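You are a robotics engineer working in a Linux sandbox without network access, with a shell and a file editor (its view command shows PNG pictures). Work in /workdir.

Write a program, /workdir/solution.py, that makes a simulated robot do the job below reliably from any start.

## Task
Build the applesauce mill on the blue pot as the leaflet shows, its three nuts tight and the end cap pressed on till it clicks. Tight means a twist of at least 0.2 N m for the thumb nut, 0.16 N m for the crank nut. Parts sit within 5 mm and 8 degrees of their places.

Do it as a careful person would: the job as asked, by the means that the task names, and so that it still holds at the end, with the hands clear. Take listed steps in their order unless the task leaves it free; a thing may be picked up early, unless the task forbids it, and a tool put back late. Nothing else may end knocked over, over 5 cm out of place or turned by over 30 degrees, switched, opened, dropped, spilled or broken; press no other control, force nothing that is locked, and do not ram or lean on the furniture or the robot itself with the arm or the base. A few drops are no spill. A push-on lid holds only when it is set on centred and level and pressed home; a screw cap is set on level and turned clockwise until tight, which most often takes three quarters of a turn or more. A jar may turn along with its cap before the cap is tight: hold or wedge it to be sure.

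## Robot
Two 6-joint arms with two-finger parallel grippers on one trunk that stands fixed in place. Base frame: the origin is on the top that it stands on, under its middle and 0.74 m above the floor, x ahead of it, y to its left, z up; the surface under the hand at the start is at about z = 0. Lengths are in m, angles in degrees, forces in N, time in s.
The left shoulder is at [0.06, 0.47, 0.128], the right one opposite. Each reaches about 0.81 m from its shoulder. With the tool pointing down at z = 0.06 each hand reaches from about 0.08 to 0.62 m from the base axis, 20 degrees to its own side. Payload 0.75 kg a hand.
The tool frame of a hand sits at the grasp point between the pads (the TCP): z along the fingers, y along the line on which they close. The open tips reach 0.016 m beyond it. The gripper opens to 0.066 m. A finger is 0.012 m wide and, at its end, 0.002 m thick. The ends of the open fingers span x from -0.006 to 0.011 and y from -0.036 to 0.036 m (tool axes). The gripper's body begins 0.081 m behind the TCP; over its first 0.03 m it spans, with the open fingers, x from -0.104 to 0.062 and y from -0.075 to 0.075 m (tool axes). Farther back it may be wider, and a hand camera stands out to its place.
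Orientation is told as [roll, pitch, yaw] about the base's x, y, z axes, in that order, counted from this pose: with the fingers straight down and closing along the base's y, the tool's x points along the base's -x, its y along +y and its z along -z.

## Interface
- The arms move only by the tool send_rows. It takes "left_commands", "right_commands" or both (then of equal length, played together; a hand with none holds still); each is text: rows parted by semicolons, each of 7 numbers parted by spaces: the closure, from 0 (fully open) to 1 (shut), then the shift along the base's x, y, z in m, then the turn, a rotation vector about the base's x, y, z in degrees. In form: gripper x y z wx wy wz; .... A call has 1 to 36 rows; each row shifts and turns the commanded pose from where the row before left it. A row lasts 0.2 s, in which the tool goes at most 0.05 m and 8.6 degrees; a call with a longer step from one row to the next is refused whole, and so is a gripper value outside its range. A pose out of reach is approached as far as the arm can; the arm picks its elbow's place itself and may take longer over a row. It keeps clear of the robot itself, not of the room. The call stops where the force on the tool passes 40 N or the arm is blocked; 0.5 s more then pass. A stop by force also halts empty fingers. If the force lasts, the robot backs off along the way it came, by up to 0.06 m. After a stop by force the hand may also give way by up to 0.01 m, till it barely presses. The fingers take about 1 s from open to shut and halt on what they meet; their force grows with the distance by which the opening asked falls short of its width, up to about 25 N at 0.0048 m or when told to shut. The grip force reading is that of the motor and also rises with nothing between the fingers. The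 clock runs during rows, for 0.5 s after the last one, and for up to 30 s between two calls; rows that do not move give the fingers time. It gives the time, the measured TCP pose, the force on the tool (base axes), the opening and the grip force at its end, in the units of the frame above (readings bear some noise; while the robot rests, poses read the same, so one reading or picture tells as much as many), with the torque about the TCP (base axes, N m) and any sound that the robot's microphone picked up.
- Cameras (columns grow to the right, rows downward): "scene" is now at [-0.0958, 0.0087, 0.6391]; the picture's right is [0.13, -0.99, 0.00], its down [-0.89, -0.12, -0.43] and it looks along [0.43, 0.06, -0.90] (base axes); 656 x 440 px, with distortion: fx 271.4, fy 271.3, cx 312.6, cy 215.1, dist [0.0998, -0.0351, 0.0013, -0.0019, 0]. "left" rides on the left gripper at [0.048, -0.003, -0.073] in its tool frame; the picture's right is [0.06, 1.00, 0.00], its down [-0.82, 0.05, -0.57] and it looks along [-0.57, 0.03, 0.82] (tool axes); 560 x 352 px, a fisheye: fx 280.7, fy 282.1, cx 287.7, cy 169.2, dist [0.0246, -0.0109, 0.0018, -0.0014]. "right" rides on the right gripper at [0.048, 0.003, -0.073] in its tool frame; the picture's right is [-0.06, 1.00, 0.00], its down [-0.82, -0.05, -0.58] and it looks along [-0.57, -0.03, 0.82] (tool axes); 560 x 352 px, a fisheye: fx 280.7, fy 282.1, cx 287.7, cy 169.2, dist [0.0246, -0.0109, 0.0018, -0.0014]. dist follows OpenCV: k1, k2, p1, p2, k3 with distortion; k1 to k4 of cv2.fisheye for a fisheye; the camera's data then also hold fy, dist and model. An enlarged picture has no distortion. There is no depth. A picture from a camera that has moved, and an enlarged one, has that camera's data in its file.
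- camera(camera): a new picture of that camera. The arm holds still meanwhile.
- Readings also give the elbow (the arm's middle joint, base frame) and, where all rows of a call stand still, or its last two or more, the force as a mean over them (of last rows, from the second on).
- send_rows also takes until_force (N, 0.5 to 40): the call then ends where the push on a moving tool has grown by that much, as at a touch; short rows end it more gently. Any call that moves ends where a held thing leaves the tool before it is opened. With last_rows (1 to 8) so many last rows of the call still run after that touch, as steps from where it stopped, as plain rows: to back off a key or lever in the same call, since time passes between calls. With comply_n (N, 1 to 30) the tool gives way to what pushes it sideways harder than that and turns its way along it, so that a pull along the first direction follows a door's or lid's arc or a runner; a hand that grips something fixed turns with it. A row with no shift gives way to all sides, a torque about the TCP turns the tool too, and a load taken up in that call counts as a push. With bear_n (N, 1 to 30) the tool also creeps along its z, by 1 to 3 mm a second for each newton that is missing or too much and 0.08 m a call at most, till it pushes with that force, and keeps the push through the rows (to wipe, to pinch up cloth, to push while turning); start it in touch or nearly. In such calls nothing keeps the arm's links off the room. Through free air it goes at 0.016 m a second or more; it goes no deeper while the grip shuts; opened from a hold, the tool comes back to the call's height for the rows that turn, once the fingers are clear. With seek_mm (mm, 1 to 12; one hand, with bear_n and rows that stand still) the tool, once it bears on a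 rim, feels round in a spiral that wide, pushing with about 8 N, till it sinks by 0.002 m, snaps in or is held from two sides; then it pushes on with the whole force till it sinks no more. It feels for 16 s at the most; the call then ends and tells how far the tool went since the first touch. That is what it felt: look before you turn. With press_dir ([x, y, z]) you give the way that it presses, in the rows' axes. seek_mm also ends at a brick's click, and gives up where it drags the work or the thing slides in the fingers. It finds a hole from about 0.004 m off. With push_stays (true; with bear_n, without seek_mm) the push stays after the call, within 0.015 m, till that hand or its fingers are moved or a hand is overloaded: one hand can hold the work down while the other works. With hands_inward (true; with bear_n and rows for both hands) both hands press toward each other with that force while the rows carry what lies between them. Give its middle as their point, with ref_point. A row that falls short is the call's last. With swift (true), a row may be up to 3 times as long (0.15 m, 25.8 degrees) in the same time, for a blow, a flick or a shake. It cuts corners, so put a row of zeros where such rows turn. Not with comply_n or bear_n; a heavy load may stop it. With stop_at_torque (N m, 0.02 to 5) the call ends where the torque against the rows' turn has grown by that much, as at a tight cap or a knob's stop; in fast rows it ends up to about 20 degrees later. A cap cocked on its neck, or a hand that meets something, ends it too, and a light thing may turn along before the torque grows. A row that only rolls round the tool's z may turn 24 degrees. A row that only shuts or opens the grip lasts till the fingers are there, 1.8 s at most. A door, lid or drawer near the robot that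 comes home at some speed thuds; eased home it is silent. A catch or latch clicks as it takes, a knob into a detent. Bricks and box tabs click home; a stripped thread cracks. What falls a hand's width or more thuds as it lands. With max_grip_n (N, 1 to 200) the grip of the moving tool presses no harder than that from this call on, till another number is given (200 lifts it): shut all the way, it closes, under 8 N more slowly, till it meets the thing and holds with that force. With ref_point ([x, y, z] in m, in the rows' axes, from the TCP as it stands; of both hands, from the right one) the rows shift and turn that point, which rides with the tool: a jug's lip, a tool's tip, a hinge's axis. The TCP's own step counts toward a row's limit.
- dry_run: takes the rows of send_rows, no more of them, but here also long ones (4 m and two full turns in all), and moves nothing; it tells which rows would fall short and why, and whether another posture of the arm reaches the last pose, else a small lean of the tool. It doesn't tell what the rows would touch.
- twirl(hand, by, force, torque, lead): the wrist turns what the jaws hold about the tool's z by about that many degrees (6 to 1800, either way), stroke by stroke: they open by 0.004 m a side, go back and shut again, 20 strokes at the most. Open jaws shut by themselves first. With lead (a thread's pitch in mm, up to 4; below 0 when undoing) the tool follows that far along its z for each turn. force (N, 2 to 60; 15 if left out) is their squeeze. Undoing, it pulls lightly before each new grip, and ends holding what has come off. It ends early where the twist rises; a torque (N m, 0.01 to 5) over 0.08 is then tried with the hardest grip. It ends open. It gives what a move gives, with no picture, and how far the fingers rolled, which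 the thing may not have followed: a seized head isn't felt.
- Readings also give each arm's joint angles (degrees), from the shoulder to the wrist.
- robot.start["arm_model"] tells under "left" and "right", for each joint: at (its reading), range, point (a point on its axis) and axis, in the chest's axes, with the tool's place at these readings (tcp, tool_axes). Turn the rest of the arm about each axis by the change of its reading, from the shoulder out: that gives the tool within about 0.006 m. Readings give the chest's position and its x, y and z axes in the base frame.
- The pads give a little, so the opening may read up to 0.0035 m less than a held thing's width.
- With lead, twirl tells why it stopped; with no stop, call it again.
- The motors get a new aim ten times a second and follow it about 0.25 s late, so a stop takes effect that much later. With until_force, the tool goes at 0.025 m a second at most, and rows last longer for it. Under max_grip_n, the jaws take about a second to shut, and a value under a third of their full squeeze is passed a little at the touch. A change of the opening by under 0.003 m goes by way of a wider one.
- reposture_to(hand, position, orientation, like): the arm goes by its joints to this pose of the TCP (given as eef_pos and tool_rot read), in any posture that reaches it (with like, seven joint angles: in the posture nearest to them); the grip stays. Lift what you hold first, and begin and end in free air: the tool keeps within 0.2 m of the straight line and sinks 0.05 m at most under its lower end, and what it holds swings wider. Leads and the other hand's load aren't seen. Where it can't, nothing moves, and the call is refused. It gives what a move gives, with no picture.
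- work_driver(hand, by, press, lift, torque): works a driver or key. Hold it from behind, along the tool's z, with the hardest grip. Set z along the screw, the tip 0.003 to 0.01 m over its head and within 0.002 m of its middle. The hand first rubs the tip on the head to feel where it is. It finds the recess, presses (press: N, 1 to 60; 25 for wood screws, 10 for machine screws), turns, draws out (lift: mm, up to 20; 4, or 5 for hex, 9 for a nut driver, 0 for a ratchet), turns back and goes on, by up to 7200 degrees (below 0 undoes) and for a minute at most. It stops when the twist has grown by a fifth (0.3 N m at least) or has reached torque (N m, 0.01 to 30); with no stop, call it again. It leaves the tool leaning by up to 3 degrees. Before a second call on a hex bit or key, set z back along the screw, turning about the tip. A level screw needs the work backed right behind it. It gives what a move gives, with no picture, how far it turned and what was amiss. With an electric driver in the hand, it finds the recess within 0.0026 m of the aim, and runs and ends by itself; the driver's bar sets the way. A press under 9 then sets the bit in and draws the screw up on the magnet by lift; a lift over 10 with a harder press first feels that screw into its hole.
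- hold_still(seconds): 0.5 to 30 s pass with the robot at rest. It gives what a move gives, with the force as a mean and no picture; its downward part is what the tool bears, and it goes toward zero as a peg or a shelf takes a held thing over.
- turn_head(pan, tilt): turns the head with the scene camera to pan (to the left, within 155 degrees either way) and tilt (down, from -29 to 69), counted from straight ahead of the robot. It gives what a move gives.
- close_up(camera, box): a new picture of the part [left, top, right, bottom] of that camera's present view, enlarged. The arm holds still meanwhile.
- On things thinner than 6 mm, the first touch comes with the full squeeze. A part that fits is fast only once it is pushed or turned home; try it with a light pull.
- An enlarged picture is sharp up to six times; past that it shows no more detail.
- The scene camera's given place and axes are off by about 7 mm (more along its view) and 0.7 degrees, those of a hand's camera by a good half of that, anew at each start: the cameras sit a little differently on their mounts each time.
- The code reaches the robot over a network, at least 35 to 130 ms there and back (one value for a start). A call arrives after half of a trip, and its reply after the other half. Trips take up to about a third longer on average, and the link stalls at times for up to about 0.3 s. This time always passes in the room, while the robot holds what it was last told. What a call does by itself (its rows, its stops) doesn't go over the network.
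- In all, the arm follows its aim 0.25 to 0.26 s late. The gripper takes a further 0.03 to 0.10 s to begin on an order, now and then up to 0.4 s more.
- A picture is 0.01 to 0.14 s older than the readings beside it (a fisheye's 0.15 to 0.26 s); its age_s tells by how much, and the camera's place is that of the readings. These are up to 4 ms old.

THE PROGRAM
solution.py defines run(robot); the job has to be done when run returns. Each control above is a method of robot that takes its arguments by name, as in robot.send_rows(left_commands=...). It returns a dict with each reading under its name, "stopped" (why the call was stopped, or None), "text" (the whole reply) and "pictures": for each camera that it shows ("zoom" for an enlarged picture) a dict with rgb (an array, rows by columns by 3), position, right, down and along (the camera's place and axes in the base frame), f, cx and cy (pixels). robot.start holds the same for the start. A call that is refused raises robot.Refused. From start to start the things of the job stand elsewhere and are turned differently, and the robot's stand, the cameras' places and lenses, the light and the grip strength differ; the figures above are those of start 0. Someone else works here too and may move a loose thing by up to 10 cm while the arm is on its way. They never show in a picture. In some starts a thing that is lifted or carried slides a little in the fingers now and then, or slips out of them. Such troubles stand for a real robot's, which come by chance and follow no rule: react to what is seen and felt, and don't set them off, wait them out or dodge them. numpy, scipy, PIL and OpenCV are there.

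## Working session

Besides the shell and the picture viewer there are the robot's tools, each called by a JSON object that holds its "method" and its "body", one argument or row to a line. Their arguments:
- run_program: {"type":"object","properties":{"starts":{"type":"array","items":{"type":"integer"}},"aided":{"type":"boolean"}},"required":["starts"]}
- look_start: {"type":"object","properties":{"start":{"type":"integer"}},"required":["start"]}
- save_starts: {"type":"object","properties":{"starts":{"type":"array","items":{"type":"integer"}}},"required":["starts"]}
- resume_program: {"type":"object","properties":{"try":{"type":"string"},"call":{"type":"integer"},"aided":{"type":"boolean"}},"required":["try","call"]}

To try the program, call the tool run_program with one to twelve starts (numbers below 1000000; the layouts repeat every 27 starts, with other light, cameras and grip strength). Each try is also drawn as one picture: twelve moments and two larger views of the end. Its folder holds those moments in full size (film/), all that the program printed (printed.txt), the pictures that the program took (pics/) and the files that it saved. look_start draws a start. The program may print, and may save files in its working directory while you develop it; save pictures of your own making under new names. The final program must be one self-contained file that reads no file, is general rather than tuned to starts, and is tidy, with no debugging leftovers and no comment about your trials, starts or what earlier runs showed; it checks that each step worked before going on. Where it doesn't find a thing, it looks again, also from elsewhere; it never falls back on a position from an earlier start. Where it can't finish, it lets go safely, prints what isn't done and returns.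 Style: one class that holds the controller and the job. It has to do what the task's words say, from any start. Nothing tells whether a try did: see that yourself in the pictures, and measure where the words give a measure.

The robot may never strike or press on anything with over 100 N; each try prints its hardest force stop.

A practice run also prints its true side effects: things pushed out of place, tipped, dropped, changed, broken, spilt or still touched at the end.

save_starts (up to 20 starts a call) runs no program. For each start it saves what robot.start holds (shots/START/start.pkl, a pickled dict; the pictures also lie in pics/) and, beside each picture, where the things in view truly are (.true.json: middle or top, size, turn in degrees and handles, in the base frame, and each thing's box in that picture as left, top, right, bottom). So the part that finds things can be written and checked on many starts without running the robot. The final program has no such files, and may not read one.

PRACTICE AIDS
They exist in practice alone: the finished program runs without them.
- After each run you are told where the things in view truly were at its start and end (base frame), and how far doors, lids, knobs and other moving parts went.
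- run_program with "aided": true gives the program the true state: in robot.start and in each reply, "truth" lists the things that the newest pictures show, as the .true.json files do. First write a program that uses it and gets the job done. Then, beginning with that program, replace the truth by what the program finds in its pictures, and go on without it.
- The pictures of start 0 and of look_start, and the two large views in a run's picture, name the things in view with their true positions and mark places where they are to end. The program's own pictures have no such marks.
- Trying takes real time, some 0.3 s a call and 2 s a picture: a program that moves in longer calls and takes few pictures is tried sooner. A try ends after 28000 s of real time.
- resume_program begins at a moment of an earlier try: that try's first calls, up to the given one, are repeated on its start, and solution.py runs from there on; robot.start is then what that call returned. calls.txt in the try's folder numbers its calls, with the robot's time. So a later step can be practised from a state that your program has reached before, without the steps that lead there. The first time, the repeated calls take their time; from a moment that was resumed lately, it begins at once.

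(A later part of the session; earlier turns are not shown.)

```bash
cd /workdir && sed -n 1,460p src/60_job.py
```

```text
    # ---- Handling ----

    def travel(self, hand, goal):
        self.droop[hand] *= 0.5
        self.follow(hand, self.route(hand, goal), rest=4)

    def park(self, hand):
        side = np.sign(self.shoulder[hand][1])
        goal = self.tool_at(self.shoulder[hand] + (0.2, 0.12 * side, 0.13), 31 * side)
        if norm(step_between(self.where(hand), goal)[:3]) > 0.05:
            self.travel(hand, goal)
            self.reset_aim(hand)

    def park_both(self):
        for hand in self.HANDS:
            self.park(hand)

    def other(self, hand):
        return self.HANDS[hand == 'left']

    def use(self, hand):
        self.park(self.other(hand))

    def open_to(self, hand, opening):
        self.closure[hand] = max(0.0, 1 - opening / self.WIDEST)

    def learn_mount(self, hand):
        """The fingers show how the camera sits on the hand."""
        camera, corners = hand + ' camera', list(itertools.product((-0.03, 0.03), (-0.05, 0.05), (0, 0.02)))
        picture, fits = self.take(camera, moved(self.where(hand), corners)), []
        for offset in itertools.product((0, -0.008, 0.008), repeat=3):
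            self.add_frame(camera, hand, self.given_mount[hand] @ shift(*offset), spread(5, 0.4))
            found = self.fit(picture, hand, self.where(hand, camera), self.doubt(hand, camera))
            fits.append((found, self.local[camera]))
        found, self.local[camera] = max(fits, key=lambda fit: fit[0]['quality'] if fit[0] else 0)
        if not found or found['quality'] < 0.85 - 0.04 * self.setbacks:
            raise Mishap(f'the {hand} camera does not show the fingers plainly')
        self.learn(hand, camera, found['information'], found['pull'])

    def settle(self, hand, goal, tolerance, tries=3, free=True):
        for _ in range(tries):
            if norm(step_between(self.where(hand), goal)[:3] * (1, 1, 0.7)) < tolerance:
                break
            self.follow(hand, self.line(self.where(hand), goal, 0.01), free, rest=1)

    def near(self, name, distance):
        """The thing and the things round it, the large ones first."""
        names = [n for n in self.things() if n in ('pot', 'holder', *self.PARTS)
                 and norm((self.where(n) - self.where(name))[:2, 3]) < distance]
        return sorted(names, key=lambda n: -len(self.skins[n]))

    def drawn_up(self, hand, tool, height):
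        """The tool drawn up by a height, within the plane between its fingers."""
        way = (0, 0, 1) - tool[2, 1] * tool[:3, 1]
        return self.raised(hand, shift(*way[:2] * height / way[2]) @ tool, tool[2, 3] + height)

    def headroom(self, name, grasp):
        """How far the open fingers have to rise from a grasp to be clear of the part."""
        points = (self.skins[name] - moved(grasp, self.PAD)) @ self.where(name)[:3, :3].T
        return points[norm(points[:, :2], axis=1) < 0.02, 2].max(initial=0) + 0.012

    def withdraw(self, hand):
        """Draws the hand up till its fingers and its load are clear of all that is under them."""
        tool = self.where(hand)
        points = moved(tool, np.vstack([self.load(hand), self.skin(self.shape(hand)[:6], 0.006)]))
        rise = (np.maximum(self.relief()[2][self.cells(points)], 0) - points[:, 2]).max() + 0.015
        if rise > 0:
            self.follow(hand, self.line(tool, self.drawn_up(hand, tool, rise), 0.007))

    def pick(self, hand, name, grasp):
        clear = self.headroom(name, grasp)

        def over(height):
            return self.drawn_up(hand, self.where(name) @ grasp, height)

        def check(*view):
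            if not self.look(hand + ' camera', name, *view)[name]:
                self.lose(name)
                raise Mishap(f'the {name} is not where it was')

        self.use(hand)
        self.open_to(hand, self.WIDEST)
        self.travel(hand, self.raised(hand, over(clear + 0.01) @ shift(z=-0.05)))
        self.loosen(self.chain(name)[-1], 0.03 * self.leeway(self.chain(name)[-1]))
        check(0.04, self.near(name, 0.12))
        self.open_to(hand, self.gap(name))
        self.follow(hand, self.line(self.where(hand), over(clear + 0.003), 0.015), rest=3)
        check()
        self.settle(hand, over(clear - 0.003), 0.003, 2)
        self.settle(hand, over(0.002), 0.001, 1)
        self.settle(hand, over(0), 0.001, 2, free=False)
        self.closure[hand] = 1.0
        self.relax(hand)
        self.origin[name], self.grasp[name] = self.where(name), grasp
        self.attach(name, hand)
        turn = 2 if self.PARTS[name].period else 0
        self.loosen(name, spread((0.7, 1.5, 0.7), (2, 2, turn)), grasp @ shift(*self.PAD))
        tool = self.where(hand)
        self.follow(hand, self.line(tool, self.raised(hand, tool, tool[2, 3] + 0.028), 0.007), rest=3)
        if self.empty(hand) or not self.look(hand + ' camera', name)[name]:
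            raise Mishap(f'the {name} is not in the fingers')
        self.leave_base(hand)
        self.withdraw(hand)

    def leave_base(self, hand):
        """Draws a wide load away from the arm's own base, which it would brush as it rises."""
        tool = self.where(hand)
        outward = (moved(tool, self.load(hand)) - self.shoulder[hand])[:, :2]
        lack = 0.135 - norm(outward, axis=1).min()
        if lack > 0.01:
            self.follow(hand, self.line(tool, shift(*lack * unit(outward.mean(0)), lack / 3) @ tool, 0.01))

    def empty(self, hand):
        return self.opening[hand] < 0.0008

    def release(self, hand, name, parent):
        rise = self.headroom(name, self.where(hand, name)) + 0.02
        self.relax(hand)
        self.open_to(hand, self.gap(name))
        self.attach(name, parent)
        self.send(hand, [], rest=1)
        self.follow(hand, self.line(self.where(hand), self.drawn_up(hand, self.where(hand), rise), 0.01), rest=3)

    def mill(self):
        return [name for name in ('pot', *self.PARTS) if name in self.local and 'pot' in self.chain(name)]

    def unsettle(self):
        """Work on the mill shifts its parts within their play."""
        self.loosen('pot', spread((1, 1, 0), (0, 0, 0.2)))
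        for name in self.mill()[1:]:
            part, T = self.PARTS[name], self.local[name]
            play = dict(collar=1, bowl=0.8, sieve=0.7, spring=1.2, grip=0.5).get(name, 0.3)
            turn = dict(bowl=2, spindle=5, paddle=2.5, bar=0.3, crank=2.5).get(name, 0.1)
            tilt = dict(spindle=1.2, paddle=1.5, washer=2, bush=1, crank=2, grip=1, cap=2).get(name, 0.2)
            kept = np.array([name in ('collar', 'bowl', 'sieve')] * 2 + [name in (*self.TORQUES, 'cap')])
            heading = bearing(T[:, 0])
            heading -= wrapped(heading, 180) * (name == 'bar')
            rest = pose((0, 0, heading), np.where(kept, T[:3, 3], np.multiply(part.seat, MM)))
            if name == 'spindle' and 'bush' not in self.mill():
                rest[:3, :3] = T[:3, :3]
            elif name == 'crank':
                # The crank hangs down toward its pin till its nut draws it straight.
                rest = rest @ pose((0, np.interp(self.thread['crank nut'], (0, 2), (2.7, 9.5)), 0))
            self.add_frame(name, part.base, rest, spread((play, play, 1 if kept[2] else 0.4), (tilt, tilt, turn)))
        if 'bush' in self.mill():
            # The bush holds the spindle in the bar's hole.
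            information = np.diag([1, 1, 0, 0, 0, 0]) / (0.5 * MM) ** 2
            self.learn('bush', 'bar', information, information @ untwist(self.where('bar', 'bush')))

    def carrying(self, hand, name, height):
        """The tool's pose that puts the held part at a height in mm over its seat."""
        return self.where('seat') @ shift(z=height * MM) @ self.where(hand, name)

    def offset(self, name):
        """Where the part is, counted from its seat: three lengths in mm and three angles."""
        return step_between(np.eye(4), self.where(name, 'seat')) / (MM, MM, MM, 1, 1, 1)

    def landmarks(self):
        """The parts of the mill whose edges are plain enough to steer by, the plainest first."""
        names = set(self.mill()) - ({'collar', 'sieve', 'spring'} if 'paddle' in self.mill() else set())
        return sorted(names, key=lambda n: (n != 'bar', n == 'pot', -len(self.skins[n])))

    def watch(self, hand, name, margin):
        if self.parent[name] == hand:
            self.loosen(name, self.leeway(name) * 0.003)
        landmarks = [n for n in self.landmarks() if n != 'pot' or 'bar' not in self.mill()]
        return self.look(hand + ' camera', name, margin, landmarks)

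    def view_share(self, hand, tool, points):
        """The share of these points that the hand's camera would see from a pose, past the fingers and their load."""
        camera, points = hand + ' camera', moved(self.where(hand) @ inv(tool), points)
        pixels = self.project(self.lens[camera], moved(inv(self.where(camera)), points))
        others = [name for name in (*self.HANDS, *self.things()) if hand not in self.chain(name)]
        return (self.inside(self.lens[camera], pixels) & self.in_sight(points, camera, others)).mean()

    def vantage(self, hand, name, height, thrift):
        """The pose near the one over the seat in which the part hides least of what it is to go on."""
        part, relief, load = self.PARTS[name], self.relief()[[2, 2, 2, 3, 4]], self.load(hand)
        points = self.skins[part.base]
        nearby = norm((points - np.multiply(part.seat, MM))[:, :2], axis=1) < 0.1
        points = points[nearby & (points[:, 2] > points[:, 2].max() - 0.012)]
        points = moved(self.where(part.base), self.random.choice(points, 150)) + self.random.normal(0, 0.002, (150, 3))
        over, views = self.carrying(hand, name, height), []
        for distance, a in [(0, 0), *itertools.product((0.012, 0.022, 0.04, 0.06), range(0, 360, 45))]:
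            tool = self.raised(hand, shift(*spin(a + bearing(over[:, 1]))[:2, 0] * distance) @ over)
            views.append((self.view_share(hand, tool, points) - thrift * distance
                          - 0.004 * self.strain(hand, tool, self.opening[hand], 0, relief, load), tool))
        return max(views, key=lambda view: view[0])[1]

    def sight(self, hand, name):
        """Holds the part near its place and looks at both."""
        entry = self.PARTS[name].entry
        self.travel(hand, self.vantage(hand, name, entry + 30, 4))
        self.unsettle()
        views = [self.watch(hand, name, 0.08)]
        self.follow(hand, self.line(self.where(hand), self.vantage(hand, name, entry + 16, 12), 0.01))
        views += [self.look('scene camera', name, 0.04, self.landmarks()), self.watch(hand, name, 0.045)]
        for thing in (name, self.landmarks()[0], *({self.PARTS[name].base} - {'spindle', 'bowl'})):
            if self.empty(hand) or not any(view[thing] for view in views):
                raise Mishap(f'the {thing} is not where it should be')

    def line_up(self, hand, name, height):
        """Brings the part exactly over its seat, just above a height."""
        room = self.joint_room(self.posture(hand, self.as_read(hand, self.carrying(hand, name, height + 4))))
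        if room[2] < -13 or room[3:].min() < -2:
            raise Mishap(f'the hand cannot reach the seat as it holds the {name}')
        for above in (10, 7, 5, 3.5, 2.5, 2, 2):
            self.follow(hand, self.line(self.where(hand), self.carrying(hand, name, height + above), 0.008), rest=1)
            offset = self.offset(name)
            if above < 6 and norm(offset[:2]) + abs(offset[5]) * (name == 'bar') < 0.6:
                break

    def sink(self, hand, name, end):
        """Lowers the part toward a height over its seat, till it is there or sinks no more."""
        for stride in itertools.chain((5, 7), itertools.repeat(9)):
            height = self.offset(name)[2]
            goal = max(height - stride, end - 3)
            self.follow(hand, self.line(self.where(hand), self.carrying(hand, name, goal), 0.0046), False, rest=1)
            now = self.offset(name)[2]
            if now < end + 0.7 or (now > height - 1.5 and stride > 5) or self.clicked:
                return

    def stir(self, hand, name):
        """Rubs the part round on the rim that it has caught on, till it sinks into the hole. Tells whether it did."""
        height = self.offset(name)[2]
        tool = self.carrying(hand, name, height - 3.5)
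        for radius in (0.8, 1.3, 1.9, 2.6):
            self.follow(hand, [shift(*spin(a)[:2, 0] * radius * MM) @ tool for a in range(0, 360, 30)], False, rest=0)
            if self.offset(name)[2] < height - 1.5:
                return True
        return False

    def press(self):
        """Presses the held cap down on the pin, no harder than it takes to hear it click."""
        start, down = self.where('left'), -self.where('crank')[:3, 2]
        for depth in range(3, 16 + 2 * self.setbacks, 2):
            if not self.clicked and step_between(start, self.where('left'))[2] > -0.006:
                self.follow('left', [shift(*down * depth * MM) @ start], False, rest=1)

    def insert(self, hand, name, height, end):
        """Lowers the held part from a height over its seat. Where it catches, it is lifted and tried a little aside."""
        entry = self.PARTS[name].entry
        for attempt in range(12):
            if attempt % 3 == 0 and height > entry - 3:
                self.sight(hand, name)
            seat, size = self.local['seat'], np.sqrt(attempt // 2 * (1 + self.setbacks))
            turn = size * (-1) ** attempt * {'bar': 0.3, 'paddle': 3.5, 'crank': 3.5}.get(name, 0)
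            self.local['seat'] = seat @ spin(137 * attempt) @ shift(0.6 * size * MM) @ spin(turn - 137 * attempt)
            self.line_up(hand, name, height)
            self.sink(hand, name, end)
            self.local['seat'] = seat
            if name == 'bush' and end + 3.5 < self.offset(name)[2] < 12 and self.stir(hand, name):
                self.sink(hand, name, end)
            if name == 'cap' and self.offset(name)[2] < 4.5:
                self.press()
            self.unsettle()
            if self.clicked:
                return
            if not (self.watch(hand, name, 0.04)[name] or self.watch(hand, name, 0.03)[name]):
                raise Mishap(f'the {name} has shifted in the fingers')
            *aside, height = self.offset(name)[:3]
            if name == 'cap' or norm(aside) > (3 + attempt / 3 if name in self.TORQUES else 8) or height < end - 8:
                height = max(height, entry)
            elif height < end + min(3.5, (entry + attempt) / 3):
                return
            if lean(self.grasp[name] @ self.local[name]) > (15 if name in self.TORQUES else 25):
                raise Mishap(f'the {name} has tipped in the fingers')
            lift = shift(z=(height + 8 - self.offset(name)[2]) * MM)
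            self.follow(hand, self.line(self.where(hand), lift @ self.where(hand), 0.004), False, rest=1)
        raise Mishap(f'the {name} does not go onto its seat')

    def seats(self, name):
        """The poses on its base that a part may take."""
        part = self.PARTS[name]
        seat = shift(*np.multiply(part.seat, MM))
        if name == 'bowl':
            seat = seat @ spin(self.outward('pot') + 90 - self.heading('collar'))
        elif name == 'crank':
            seat = seat @ spin(90 * round((self.heading('paddle') - self.heading('spindle')) / 90))
        step = 15 if not part.period or name == 'spindle' else 90 if name == 'paddle' else 180
        return [seat @ spin(a) for a in range(0, 360, step)]

    def heading(self, name):
        return bearing(self.where(name)[:, 0])

    def outward(self, name):
        """The bearing of a thing from the left shoulder."""
        return bearing(self.where(name)[:3, 3] - self.shoulder['left'])

    def relay_spot(self, name):
        """A free place on the table that both hands reach, and the part's turn there."""
        heights, best = self.relief(but=[name])[0], []
        free, tall, known = (cv2.distanceTransform(mask.astype(np.uint8), cv2.DIST_L2, 5) * self.CELL
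                             for mask in (heights < 0, heights < 0.06, self.unknown == 0))
        for x, y, a in itertools.product(np.arange(0.08, 0.45, 0.015), np.arange(-0.2, 0.2, 0.015),
                                         range(0, self.PARTS[name].period or 1, 30)):
            place = pose((0, 0, a), (x, y, 0))
            cells = self.cells(moved(place, self.skins[name][::9]))
            reach = {hand: norm((place[:3, 3] - self.shoulder[hand])[:2]) for hand in self.HANDS}
            if free[cells].min() > 0.012:
                room = min(free[cells].min(), known[cells].min() + 0.01, 0.04)
                room += 0.3 * min(tall[self.cells(place[None, :3, 3])][0], 0.1)
                stretch = max(0, reach['left'] - 0.55) + 0.3 * max(0, reach['right'] - 0.55)
                best.append((room - stretch, len(best), place))
        return [place for _, _, place in sorted(best, reverse=True)]

    def set_down(self, hand, name, place):
        self.travel(hand, shift(z=0.025) @ place @ self.where(hand, name))
        self.look(hand + ' camera', name)
        for z in (0.006, -0.003):
            goal = shift(z=z) @ place @ self.where(hand, name)
            self.follow(hand, self.line(self.where(hand), goal, 0.005), z > 0, rest=1)
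        self.release(hand, name, None)
        place = stepped(place, step_between(place, self.where(name)) * (1, 1, 0, 0, 0, 1))
        self.add_frame(name, None, place, self.level(name, (2, 2, 0.2), (0.3, 0.3, 2)))

    def put_back(self, hand, name):
        """Sets a part down where the hand can, as upright as it can, and leaves it to be found afresh."""
        def strain(place):
            return self.strain(hand, place @ self.where(hand, name), self.gap(name), 0.03, relief)

        places, relief, period = [self.origin[name]], self.relief(), self.PARTS[name].period
        if name != 'spindle':
            places = [place for place in places if place[2, 3] < 0.03 and self.vacant(name, place)]
            places += self.relay_spot(name)[:60:4]
            places = [place @ spin(a) for place in places for a in range(0, 360, period or 30)]
        for angle in (0, 8, -8, 16, -16, 24, -24, 36, -36):
            leaning = pose(angle * self.where(hand, name)[:3, 1])
            leaning[2, 3] = -moved(leaning, self.skins[name])[:, 2].min()
            place = min((place @ leaning for place in places), key=strain)
            if strain(place) < np.inf:
                self.set_down(hand, name, place)
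                self.park(hand)
                self.origin[name] = place
                return self.forget(name)
        raise Mishap(f'there is no place to set the {name} down')

    def relay(self, name, ends=None):
        """Puts a part down in the table's middle, where the left hand can take it on to one of the ends."""
        part, moves = self.PARTS[name], [(np.inf, None, None, None)]
        tilts, rise = np.add(self.TILTS, 5 * (self.setbacks % 3)), (part.entry + 12) * MM
        for place in self.relay_spot(name)[:40:4] if name != 'spindle' else ():
            places = [place @ spin(a) for a in range(0, 360, part.period or 15)]
            onward = self.best_move('left', name, [place], ends or places, rise, self.tilts(name)[:2])[0]
            moves += [(move[0] + onward, *move[1:]) for move in
                      (self.best_move(hand, name, [self.where(name)], places, 0.03, tilts) for hand in self.HANDS)]
        cost, hand, grasp, place = min(moves, key=lambda move: move[0])
        if cost < np.inf:
            self.pick(hand, name, grasp)
            self.set_down(hand, name, place)

    def stand_up(self, name):
        """Sets a part that has fallen over upright, or first lays it down where a slanted hand has more room."""
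        def hindrance(place):
            return min([99] + [self.strain(hand, tool, self.gap(name), 0.03, relief)
                               for hand in self.HANDS for tool in place @ slanted if abs(tool[2, 1]) < 0.13])

        tilts = (47, -42, 60, 75, -75, 90, -90, 105, -105, 120, -120, 135, -135)
        spots = [pose((0, 0, turn), spot[:3, 3]) for spot in self.relay_spot(name)[:90:9] for turn in range(0, 360, 20)]
        relief, slanted, moves = self.relief(but=[name]), [grasp for _, grasp in self.grasps(name, tilts[:2])], []
        for angle in (0, *self.TOPPLED.get(name, ()))[name == 'spindle':]:
            places = spots @ self.resting(name, angle)
            if angle:
                places = sorted(places, key=hindrance)[:30]
                places = [place for place in places if self.vacant(name, place)] or places
            cost, hand, grasp, place = min((self.best_move(hand, name, [self.where(name)], places, 0.03, tilts)
                                            for hand in self.HANDS), key=lambda move: move[0])
            if cost < np.inf and not (moves and hindrance(place) > hindrance(self.where(name)) - 5):
                moves.append((cost + (hindrance(place) + 20 if angle else 0), hand, grasp, place))
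            if cost < (np.inf if angle else 35):
                break
        if not moves:
            raise Mishap(f'no hand can set the {name} upright')
        _, hand, grasp, place = min(moves, key=lambda move: move[0])
        self.pick(hand, name, grasp)
        self.set_down(hand, name, place)

    def make_room(self):
        """Sets those parts aside that the finished mill would keep the hands from."""
        for name in [name for name in self.near('pot', 0.25) if name in list(self.PARTS)[2:]]:
            self.add_frame('finished mill', 'pot', np.eye(4), spread(0, 0))
            relief = self.relief(but=[name, 'bowl'])
            self.forget('finished mill')
            picks = [self.options(hand, name, [self.where(name)], 0.03, self.TILTS, relief) for hand in self.HANDS]
            if min(cost for cost, _, _ in itertools.chain(*picks)) > 18:
                self.relay(name)

    def tilts(self, name):
        """The tilts with which a part may be fitted: a nut is held upright, ready to be turned."""
        return self.TILTS[:1 if name in self.TORQUES else None]

    def fetch(self, name):
        """Gets the part into the hand that is to fit it, if need be by way of the table's middle. Gives that hand."""
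        part = self.PARTS[name]
        hands, rise = self.HANDS if name in ('collar', 'bowl', 'spindle') else ['left'], (part.entry + 12) * MM
        if self.parent[name] in self.HANDS:
            hand, relief = self.parent[name], self.relief()
            seat = min(self.seats(name), key=lambda seat: self.strain(
                hand, self.where(part.base) @ seat @ self.where(hand, name), self.gap(name), rise, relief))
            self.add_frame('seat', part.base, seat, spread(0, 0))
            return hand
        relayed = False
        for moves_left in range(4, -1, -1):
            ends = [self.where(part.base) @ seat for seat in self.seats(name)]
            moves = [self.best_move(hand, name, [self.where(name)], ends, rise, self.tilts(name)) for hand in hands]
            cost, hand, grasp, end = min(moves, key=lambda move: move[0])
            easy = cost < np.inf and (len(hands) == 2 or (lean(grasp) > 160 and cost < 60))
            if easy or relayed or not moves_left:
                break
            if self.toppled(name):
                self.stand_up(name)
            else:
                self.relay(name, ends)
                relayed = True
        if cost == np.inf:
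            raise Mishap(f'no hand can bring the {name} to the mill')
        self.add_frame('seat', part.base, inv(self.where(part.base)) @ end, spread(0, 0))
        self.pick(hand, name, grasp)
        return hand

    def add_part(self, name):
        for thing in ('pot', name):
            if thing not in self.local:
                self.locate(thing)
        if name in self.mill():
            return self.inspect(name, again=True)
        hand, height = self.fetch(name), self.PARTS[name].entry
        self.clicked = False
        if name in ('washer', 'bush'):
            # Once they are on the spindle, these parts draw it to the middle, where the bar's hole is.
            self.insert(hand, name, height, 13)
            self.attach('seat', 'bar' if name == 'bush' else 'bowl')
            seat, height = spin(bearing(self.local['seat'][:, 0])) @ shift(z=self.local['seat'][2, 3]), 10
            self.add_frame('seat', self.parent['seat'], seat, spread(0, 0))
        self.insert(hand, name, height, self.THREAD if name in self.TORQUES else 2 * (name == 'bush'))
        self.release(hand, name, self.PARTS[name].base)
        self.unsettle()
        self.loosen(name, spread(1, 1.5))
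        self.inspect(name, self.watch(hand, name, 0.04)[name])

    def inspect(self, name, seen=False, again=False):
        """Makes sure that a part which has been let go sits in its place."""
        proud = name in (*self.TORQUES, 'cap')
        if not (seen and proud):
            self.park_both()
            seen = self.look('scene camera', name, 0.05, self.landmarks())[name] is not False or seen
        if not seen:
            if again:
                self.lose(name)
            raise Mishap(f'the {name} is not on the mill')
        x, y, z = self.local[name][:3, 3] / MM - self.PARTS[name].seat
        if np.hypot(x, y) > (4 if name == 'collar' else 7) or not -8 < z < (13 if proud else 6.5):
            self.attach(name, None)
            raise Mishap(f'the {name} does not sit right')
        self.unsettle()

    # ---- Turning things about their axes, with the left hand upright ----

    def grip_on_axis(self, name, pads, roll):
```

```bash
cd /workdir && sed -n 460,683p src/60_job.py; cat src/40_plan.py
```

```text
    def grip_on_axis(self, name, pads, roll):
        """Grips a part of the mill at a height in mm, with the last joint at an angle and the arm relaxed."""
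        def over(height):
            point = moved(self.where(name), (0, 0, (pads + height) * MM))
            return self.tool_at(point, self.outward(name) - roll) @ shift(self.PAD[0])

        self.open_to('left', self.gap(name) + 0.002)
        if norm(step_between(self.where('left'), over(0))[:2]) > 0.01:
            self.travel('left', self.raised('left', over(40)))
        else:
            self.roll('left', self.posture('left', self.as_read('left', over(0)))[5] - self.aim['left'][5], 23)
        if step_between(over(0), self.where('left'))[2] > 0.012:
            self.watch('left', name, 0.04)
            self.settle('left', over(18), 0.002)
            self.settle('left', over(6), 0.002)
        self.unsettle()
        if not self.watch('left', name, 0.03)[name]:
            raise Mishap(f'the {name} is not between the fingers')
        self.settle('left', over(0), 0.001)
        self.closure['left'] = 1.0
        self.relax('left')
        if self.empty('left'):
            raise Mishap(f'the fingers miss the {name}')

    def let_go(self, name, rise=0.0):
        self.relax('left')
        self.open_to('left', self.gap(name) + 0.002)
        self.send('left', [], rest=1)
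        if rise:
            self.follow('left', self.line(self.where('left'), self.drawn_up('left', self.where('left'), rise), 0.01))

    def revolve(self, name, heading, tolerance):
        """Turns the bar with the bowl, or the crank by its nut, to a heading."""
        def lack():
            """A loose nut would come off if it were turned far anticlockwise, so it goes the long way round."""
            angle = wrapped(heading - self.heading(name))
            return angle - 360 * (self.thread.get(handle, 0) > 0 and angle > tolerance + 5)

        handle, base = 'crank nut' if name == 'crank' else name, self.PARTS[name].base
        for _ in range(5):
            angle = lack()
            if abs(angle) < tolerance + self.setbacks:
                return
            self.use('left')
            roll = np.clip(angle / 2 + wrapped(self.outward(name) - self.heading(name) - angle / 2, 180), -160, 160)
            self.grip_on_axis(handle, self.PARTS[handle].pads[0] + 1, roll)
            # The closing fingers may turn what they grip.
            self.unsettle()
            self.watch('left', name, 0.04)
            angle = roll - np.clip(roll - lack(), -160, 160)
            self.roll('left', -angle, 5)
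            self.local[base] = self.local[base] @ spin(angle)
            self.let_go(handle, 0.04)
            self.unsettle()
            self.watch('left', name, 0.04)
        raise Mishap(f'the {name} does not turn')

    def align(self, name):
        """Turns the bar, or the crank, into line with the pot's handles, as the leaflet draws them."""
        if name == 'bar':
            self.park_both()
            self.unsettle()
            self.look('scene camera', 'pot', 0.03, self.landmarks())
            near, line, tolerance = self.heading('bar'), self.heading('pot') + self.BOWL_DRAG, 2.5
        else:
            near, line, tolerance = self.outward('bar') + 180, self.heading('bar'), 4.5
        self.revolve(name, near + wrapped(line - near, 180), tolerance)

    def pin_hold(self):
        """How the right hand stops the crank: nearly level, under the left hand, with the pin between its fingers."""
        return self.tool_at((0.054, 0, 0.03), 180, 80)

    def hold_crank(self):
        relief, axis = self.relief(but=['crank']), shift(*self.where('crank')[:3, 3])

        def strain(heading):
            tools = [axis @ spin(heading) @ self.pin_hold() @ shift(z=-back) for back in (0, 0.06)]
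            return sum(min(self.strain('right', tool, 0.03, 0.04, relief), 500) for tool in tools)

        self.revolve('crank', min(range(0, 360, 5), key=strain), 7)
        self.use('right')
        self.open_to('right', 0.05)
        self.travel('right', shift(z=0.015) @ self.where('crank') @ self.pin_hold() @ shift(z=-0.05))
        for back in (0.025, 0):
            self.watch('right', 'crank', 0.05)
            self.settle('right', self.where('crank') @ self.pin_hold() @ shift(z=-back), 0.002)
        self.open_to('right', 0.011)
        self.send('right', [], rest=1)

    def free_crank(self):
        self.use('right')
        self.open_to('right', 0.04)
        self.send('right', [], rest=1)
        self.follow('right', self.line(self.where('right'), self.where('right') @ shift(z=-0.06), 0.01))

    def screw_down(self, name):
        """Runs a nut down in long strokes, then turns it step by step till it is tight, and keeps hold of it.

        It aims well above the torque that is asked for, and gives up some of that margin if the fingers keep slipping.
        """
        part, goal, idle = self.PARTS[name], self.TORQUES[name] + self.SPARE_TORQUES[name], [0.05]
        for _ in range(14):
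            self.grip_on_axis(name, 9 - 0.4 * self.thread[name], -150)
            height = min(self.thread[name], self.local[name][2, 3] / MM - part.seat[2] + 1.2)
            turned, torque = np.clip(360 * (height - 0.6), 0, 300), 0
            self.thread[name] = max(height - 300 / 360, 0)
            if turned:
                idle.append(self.roll('left', turned, 18))
            while turned < 300 and self.opening['left'] > (part.width - 2.5) * MM:
                step = np.clip(60 * (goal - torque), 2.5, 15)
                turned, torque = turned + step, self.roll('left', step, 8) - np.median(idle)
                if torque > goal:
                    torque = np.mean([self.roll('left', 0, 1) for _ in range(2)]) - np.median(idle)
                    if torque > goal:
                        self.thread[name] = 0
                        return
                    goal = max(goal - 0.01, self.TORQUES[name] + 0.04)
            self.let_go(name)
        raise Mishap(f'the {name} does not get tight')

    def tighten(self, name):
        if name == 'crank nut':
            self.hold_crank()
        self.screw_down(name)
        if name == 'crank nut':
            self.roll('left', -self.CRANK_PLAY, 5)
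        self.let_go(name, 0.04)
        self.unsettle()
        self.watch('left', name, 0.05)
        if name == 'crank nut':
            self.free_crank()

    def secure_cap(self):
        """Presses the cap once more if it has sprung off its catch."""
        if self.setbacks and not self.clicked:
            self.add_part('cap')
        if not self.clicked:
            self.grip_on_axis('cap', 7, wrapped(self.outward('cap') - self.heading('crank'), 180))
            self.press()
            self.let_go('cap', 0.04)
            self.unsettle()
            self.watch('left', 'cap', 0.06)
        if not self.clicked:
            raise Mishap('the cap does not click')

    # ---- The job ----

    def recover(self, for_good=False):
        """After a mishap: gets the hands clear, looks at everything afresh, and puts back what is still held."""
        self.note(self.robot.hold_still(seconds=1))
        for hand in self.HANDS:
            if self.held(hand) and self.empty(hand):
                self.lose(self.held(hand)[0])
            self.droop[hand][:] = 0
            self.aim[hand] = self.aim[hand] - self.lead(hand)
            if not self.held(hand):
                self.open_to(hand, self.opening[hand] + 0.012)
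                self.send(hand, [])
            self.reset_aim(hand)
            self.withdraw(hand)
            self.park(hand)
        if 'scene camera' in self.local:
            self.review()
        if len(self.mill()) > 1:
            self.unsettle()
            top = self.mill()[:3][-1]
            shifts = [shift(x, y) for x, y in itertools.product(np.arange(-0.1, 0.11, 0.04), repeat=2)]
            picture = self.take('scene camera', self.around(top, 0.1))
            self.refind(picture, top, 'pot', shifts, spread((15, 15, 0), (0, 0, 5)))
            self.look('scene camera', top, 0.04, self.landmarks())
        for hand in self.HANDS:
            for name in self.held(hand):
                if for_good or name not in ('collar', 'spindle') or self.setbacks > 2:
                    self.put_back(hand, name)

    def persist(self, step, *arguments):
        """Does a step, and after a mishap does it over. Tells whether it got done."""
        self.bumps = []
        for self.setbacks in range(6):
            try:
                if self.setbacks:
                    self.recover()
                step(*arguments)
                return True
            except Exception as problem:
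                self.report(problem)
        return False

    @staticmethod
    def report(problem):
        print(f'Setback: {problem}.')

    def steps(self):
        """The job's steps, each as a description, a method and its arguments."""
        yield 'find the parts', self.survey
        for name in self.PARTS:
            yield f'fit the {name}', self.add_part, name
            if name == 'collar':
                yield 'make room round the pot', self.make_room
            if name in self.TORQUES:
                yield f'tighten the {name}', self.tighten, name
            if name == 'second thumb nut':
                yield "line the bar up with the pot's handles", self.align, 'bar'
            if name == 'crank nut':
                yield 'line the crank up with the bar', self.align, 'crank'
        yield 'press the cap on', self.secure_cap
        yield 'leave the crank in line with the bar', self.align, 'crank'

    def build(self):
        steps, undone = list(self.steps()), []
        while steps:
            description, step, *arguments = steps.pop(0)
            if not self.persist(step, *arguments):
                undone.append(description)
                self.persist(self.recover, True)
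                if step not in (self.align, self.make_room):
                    undone, steps = undone + [later[0] for later in steps], []
        for hand in self.HANDS:
            self.persist(self.park, hand)
        print('Not done: ' + '; '.join(undone) + '.' if undone else 'The mill is built.')


def run(robot):
    MillBuilder(robot).build()

    # ---- Planning ----

    @staticmethod
    def skin(shape, gap):
        """Points all over a shape's surface."""
        points = []
        for kind, corners, centre in shape:
            if kind == 'lathe':
                for a, b in zip(corners, np.roll(corners, -1, 0)):
                    for r, z in np.linspace(a, b, int(norm(b - a) / gap) + 2):
                        angles = np.linspace(0, 2 * np.pi, int(2 * np.pi * r / gap) + 6)
                        points.append(centre + np.c_[r * np.cos(angles), r * np.sin(angles), z + 0 * angles])
            elif kind == 'hull':
                for triangle in corners[ConvexHull(corners).simplices]:
                    count = int(norm(np.ptp(triangle, axis=0)) / gap) + 1
                    i, j = np.tril_indices(count + 1)
                    points.append(np.c_[count - i, i - j, j] @ triangle / count)
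        points = np.vstack(points)
        return points[np.unique(np.round(points / gap * 1.5), axis=0, return_index=True)[1]]

    def cells(self, points):
        return tuple(np.clip(np.round((points[:, :2] - self.MAP_CORNER) / self.CELL), 0, np.subtract(self.MAP, 1))
                     .astype(int).T)

    def held(self, hand):
        return [name for name in self.things() if hand in self.chain(name)]

    def load(self, hand):
        """Points on what a hand holds, in its frame."""
        return np.vstack([np.zeros((0, 3)), *[moved(self.where(n, hand), self.skins[n][::5]) for n in self.held(hand)]])

    def relief(self, but=(), hands=()):
        """Height maps of what stands on the table: as it is, and swollen by ever wider margins."""
        heights, but = np.full(self.MAP, -1, np.float32), (*but, *self.held('left'), *self.held('right'))
        points = np.vstack([moved(self.where(name), self.skins[name]) for name in self.things() if name not in but]
                           + [moved(self.where(hand), self.skin(self.shape(hand), 0.005)) for hand in hands])
        np.maximum.at(heights, self.cells(points), points[:, 2].astype(np.float32))
        return np.array([cv2.dilate(heights, cv2.getStructuringElement(cv2.MORPH_ELLIPSE, (2 * n + 1,) * 2))
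                         + 0.7 * n * self.CELL for n in (0, 1, 2, 4, 7)])

    def crowding(self, hand, posture, opening, relief, load=None):
        """A cost for how near the arm comes to anything; infinite where it would touch."""
        _, elbow, wrist, tool = self.links(hand, posture)
        finger = self.finger + (0, opening / 2, 0)
        forearm = np.linspace(elbow[:3, 3], wrist[:3, 3], 25) - (0, 0, 0.04)
        bulk = np.vstack([moved(tool, self.body), forearm])
        points = np.vstack([bulk, *[moved(tool, p) for p in (finger, finger * (1, -1, 1), load) if p is not None]])
        cells = self.cells(points)
        near = (relief[:, cells[0], cells[1]] > points[:, 2]).sum(1)
        if near[0] or bulk[:, 2].min() < 0.008:
            return np.inf
        return (near ** 0.3 @ (0, 6, 3, 1, 0.3) + 700 * max(0, (self.unknown[cells] - points[:, 2]).max())
                + (max(0, points[:, 0].max() + 0.045 - self.wall) / 0.006) ** 2)

    def strain(self, hand, tool, opening, rise, relief, load=None):
        """A cost for working at a pose and rising from it; infinite where that can't be done."""
        postures = np.array([self.posture(hand, shift(z=z) @ tool) for z in (0, rise)])
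        room = self.joint_room(postures - np.degrees(self.errors[hand + ' arm'][:6])).min(0)
        if room.min() < 0:
            return np.inf
        bumps = sum(np.exp(-norm(step_between(bump, tool) / np.repeat((0.15, 45), 3)) ** 2) for bump in self.bumps)
        return (np.exp(-room / 6).sum() * 6 + abs(postures[0, [3, 5]]) @ (0.03, 0.02) + 25 * bumps
                + self.crowding(hand, postures[0], opening, relief, load))

    def tool_at(self, point, azimuth, tilt=0.0, side=0.0):
        """The tool with its pads at a point; its camera looks toward the azimuth, and its fingers tilt that way."""
        return pose((0, 0, azimuth), point) @ pose((side, 0, 0)) @ pose((0, -tilt, 0)) @ self.DOWN @ shift(*-self.PAD)

    def grasps(self, name, tilts):
        """The ways to hold a part: each with a cost and the tool's pose in the part's frame."""
        for tilt, (rank, z) in itertools.product(tilts, enumerate(self.PARTS[name].pads)):
            cost = ((abs(tilt) - 90 * self.toppled(name)) / 15) ** 2 + 2 * rank
            z = MM * max(z, 5 + 0.03 * abs(tilt))
            if name == 'collar':
                for a, way in itertools.product(range(0, 360, 15), (90, -90)):
                    yield cost, spin(a) @ self.tool_at((0.068, 0, z), way, tilt)
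            elif name == 'bowl':
                for a, half, way in itertools.product(range(30, 151, 15), (0, 180), (1, -1)):
                    yield cost, spin(a + half) @ self.tool_at((0.0665, 0, z), 90 * way, tilt, 21 * way)
            elif name in ('bar', 'crank'):
                spots = (0, -15, 15) if name == 'bar' else (26, 34)
                for (order, x), a in itertools.product(enumerate(spots), (0, 180)):
                    yield cost + 4 * bool(order), self.tool_at((x * MM, 0, z), a, tilt)
                for a in range(0, 360, 30) if name == 'crank' else ():
                    yield cost + 30, self.tool_at((0.06, 0, 0.028), a, tilt)
            else:
                for a in range(0, 360, 15):
                    grasp = self.tool_at((0, 0, z), a, tilt)
                    yield cost, grasp @ shift(self.PAD[0]) if 'nut' in name and not tilt else grasp

    def gap(self, name):
        """The opening with which the fingers go over a part."""
        return (self.PARTS[name].width + (24 if name == 'bowl' else 14)) * MM

    def options(self, hand, name, places, rise, tilts, relief):
        """For each grasp, the cost of the best of these places for the part, and that place."""
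        known, result = {}, []
        for cost, grasp in self.grasps(name, tilts):
            strains = []
            for place in places:
                if place[2, 2] < 0.87 and abs(place[2, :3] @ grasp[:3, 1]) > 0.13:
                    strains.append(np.inf)
                    continue
                key = ((place @ grasp).round(4) + 0).tobytes()
                if key not in known:
                    known[key] = self.strain(hand, place @ grasp, self.gap(name), rise, relief)
                strains.append(known[key])
            cost += min(strains) + self.random.uniform(0, 3 * self.setbacks)
            result.append((cost, grasp, places[np.argmin(strains)]))
        return result

    def best_move(self, hand, name, starts, ends, rise, tilts):
        """The cheapest way for a hand to take a part from one place to another: cost, hand, grasp and the end."""
        relief = self.relief(but=[name])
        picks = self.options(hand, name, starts, 0.03, tilts, relief)
        puts = self.options(hand, name, ends, rise, tilts, relief) if min(p[0] for p in picks) < np.inf else picks
        for (cost, grasp, start), (more, _, end) in sorted(zip(picks, puts), key=lambda pair: pair[0][0] + pair[1][0]):
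            if cost + more == np.inf or self.clears_base(hand, start @ grasp):
                return cost + more, hand, grasp, end
        return np.inf, hand, None, None

    def clears_base(self, hand, tool):
        """Whether the robot lets the hand go to this pose, if that is close to the arm's own base."""
        outward = (tool[:3, 3] - self.shoulder[hand])[:2]
        if norm(outward) > 0.2:
            return True
        read = self.as_read(hand, tool)
        above = self.posture(hand, shift(*0.08 * unit(outward), 0.08) @ read)
        tools = [self.links(hand, posture)[3] for posture in np.linspace(self.aim[hand], above, 8)]
        tools += [shift(*-0.003 * unit(outward)) @ self.raised(hand, read, read[2, 3] + z) for z in (0.03, 0.015, 0)]
        rows = [self.row(1 - 0.045 / self.WIDEST, step_between(*pair)) for pair in zip(tools, tools[1:])]
        return 'fall short' not in self.robot.dry_run(**{hand + '_commands': ';'.join(rows)})['text']

    def raised(self, hand, tool, height=0.0, inward=0.0):
        """The tool at that height at least, and drawn toward the shoulder by that much.

        It comes nearer still where the reach demands that, and draws away from the arm's own base as it rises.
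        """
        rise, outward = max(0, height - tool[2, 3]), (tool[:3, 3] - self.shoulder[hand])[:2]
        result = shift(*unit(outward) * np.clip(0.142 - norm(outward), 0, rise), rise) @ tool
        wrist = result[:3, 3] - self.WRIST * tool[:3, 2] - self.shoulder[hand]
        excess = norm(wrist[:2]) - np.sqrt(max(0.596 ** 2 - wrist[2] ** 2, 0.01))
        return shift(*-unit(wrist[:2]) * max(excess, inward)) @ result

    def route(self, hand, goal):
        """A way up, across and down to a pose, no higher or longer than it takes to clear everything well."""
        relief, start, load = self.relief(hands=[self.other(hand)]), self.where(hand), self.load(hand)

        def crowding(tool):
            posture = self.posture(hand, tool)
            overreach = np.maximum(-self.joint_room(posture) - 1, 0).sum()
            return self.crowding(hand, posture, self.opening[hand], relief, load) + 5 * overreach

        level = [(z, z, 0, 0, 0.5) for z in np.arange(0.14, 0.35, 0.02)]
        arched = self.random.uniform((0.08, 0.08, 0.14, 0, 0.2), (0.3, 0.3, 0.38, 0.15, 0.8), (150, 5))
        least, best = np.inf, None
        for tried, (first, last, top, inward, share) in enumerate([*level, *arched]):
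            a = self.posture(hand, self.raised(hand, start, first))
            c = self.posture(hand, self.raised(hand, goal, last))
            b = self.posture(hand, self.raised(hand, self.links(hand, a + share * (c - a))[3], top, inward))
            across = [self.links(hand, posture)[3] for posture in (a, *self.sweep(a, b), *self.sweep(b, c))]
            halfway = self.raised(hand, start, (start[2, 3] + first) / 2)
            up = self.line(start, halfway, 0.03) + self.line(halfway, across[0], 0.03)
            down = self.line(across[-1], goal, 0.025)
            length, worst = 0.3 * len(up + across + down), 0
            for tool in self.random.permutation(across):
                worst = max(worst, crowding(tool))
                if length + worst >= least:
                    break
            if length + worst < least and all(crowding(tool) < np.inf for tool in up + down[:-1]):
                least, best, clear = length + worst, up + across[1:] + down, worst < 3
            if best is not None and clear and tried >= len(level) - 1:
                break
        if best is None:
            raise Mishap(f'the {hand} hand finds no free way')
        return best

    @staticmethod
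    def sweep(a, b):
        return list(np.linspace(a, b, int(abs((b - a) / (4.5, 5, 6, 8, 8, 8)).max()) + 2)[1:])

    @staticmethod
    def line(a, b, length):
        """Poses along the straight way from a to b, in steps of that length at most."""
        step = step_between(a, b)
        count = int(np.ceil(max(norm(step[:3]) / length, norm(step[3:]) / 6) - 0.01))
        return [stepped(a, step * (i + 1) / count) for i in range(count)]
```

```bash
cd /workdir && cat around.py; ls runs/048_start372/pics | grep png | tail -90 | tr '\n' ' '; python3 around.py 048_start372 185 9 6
```

```text
import sys,glob,cv2,numpy as np
# around.py RUN CALL before after : pictures taken round a call of an unaided run
d='runs/'+sys.argv[1]; call=int(sys.argv[2]); b,a=int(sys.argv[3]),int(sys.argv[4])
calls=[l.split() for l in open(d+'/calls.txt')]
z=[c for c in calls if c[-1]=='close_up']
ps=sorted(glob.glob(d+'/pics/*zoom.png'),key=lambda s:int(s.split('/')[-1].split('_')[0]))
print(len(z),len(ps))
k=sum(int(c[0])<call for c in z); ims=[]
for c,p in list(zip(z,ps))[max(0,k-b):k+a]:
    im=cv2.imread(p); s=min(320/im.shape[1],320/im.shape[0]); im=cv2.resize(im,None,fx=s,fy=s,interpolation=cv2.INTER_AREA)
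    t=np.zeros((320,320,3),np.uint8); t[:im.shape[0],:im.shape[1]]=im
    cv2.putText(t,' '.join(c[:3]),(4,16),0,0.5,(0,255,255),1); ims.append(t)
while len(ims)%5: ims.append(np.zeros((320,320,3),np.uint8))
cv2.imwrite('v/a.jpg',np.vstack([np.hstack(ims[i:i+5]) for i in range(0,len(ims),5)]))
151_zoom.png 155_zoom.png 157_zoom.png 160_zoom.png 166_zoom.png 169_zoom.png 171_zoom.png 172_zoom.png 182_zoom.png 186_zoom.png 190_zoom.png 192_zoom.png 194_zoom.png 201_zoom.png 204_zoom.png 207_zoom.png 208_zoom.png 217_zoom.png 227_zoom.png 228_zoom.png 229_zoom.png 230_zoom.png 231_zoom.png 232_zoom.png 233_zoom.png 234_zoom.png 236_zoom.png 238_zoom.png 239_zoom.png 240_zoom.png 241_zoom.png 251_zoom.png 252_zoom.png 253_zoom.png 254_zoom.png 255_zoom.png 256_zoom.png 257_zoom.png 258_zoom.png 260_zoom.png 262_zoom.png 263_zoom.png 264_zoom.png 273_zoom.png 274_zoom.png 275_zoom.png 276_zoom.png 277_zoom.png 278_zoom.png 279_zoom.png 280_zoom.png 283_zoom.png 291_zoom.png 292_zoom.png 293_zoom.png 295_zoom.png 296_zoom.png 297_zoom.png 298_zoom.png 299_zoom.png 300_zoom.png 303_zoom.png 306_zoom.png 324_zoom.png 325_zoom.png 326_zoom.png 327_zoom.png 328_zoom.png 329_zoom.png 330_zoom.png 331_zoom.png 332_zoom.png 333_zoom.png 334_zoom.png 335_zoom.png 336_zoom.png 337_zoom.png 338_zoom.png 339_zoom.png 340_zoom.png 344_zoom.png 345_zoom.png 354_zoom.png 355_zoom.png 356_zoom.png 357_zoom.png 358_zoom.png 359_zoom.png 360_zoom.png 361_zoom.png 152 152
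```

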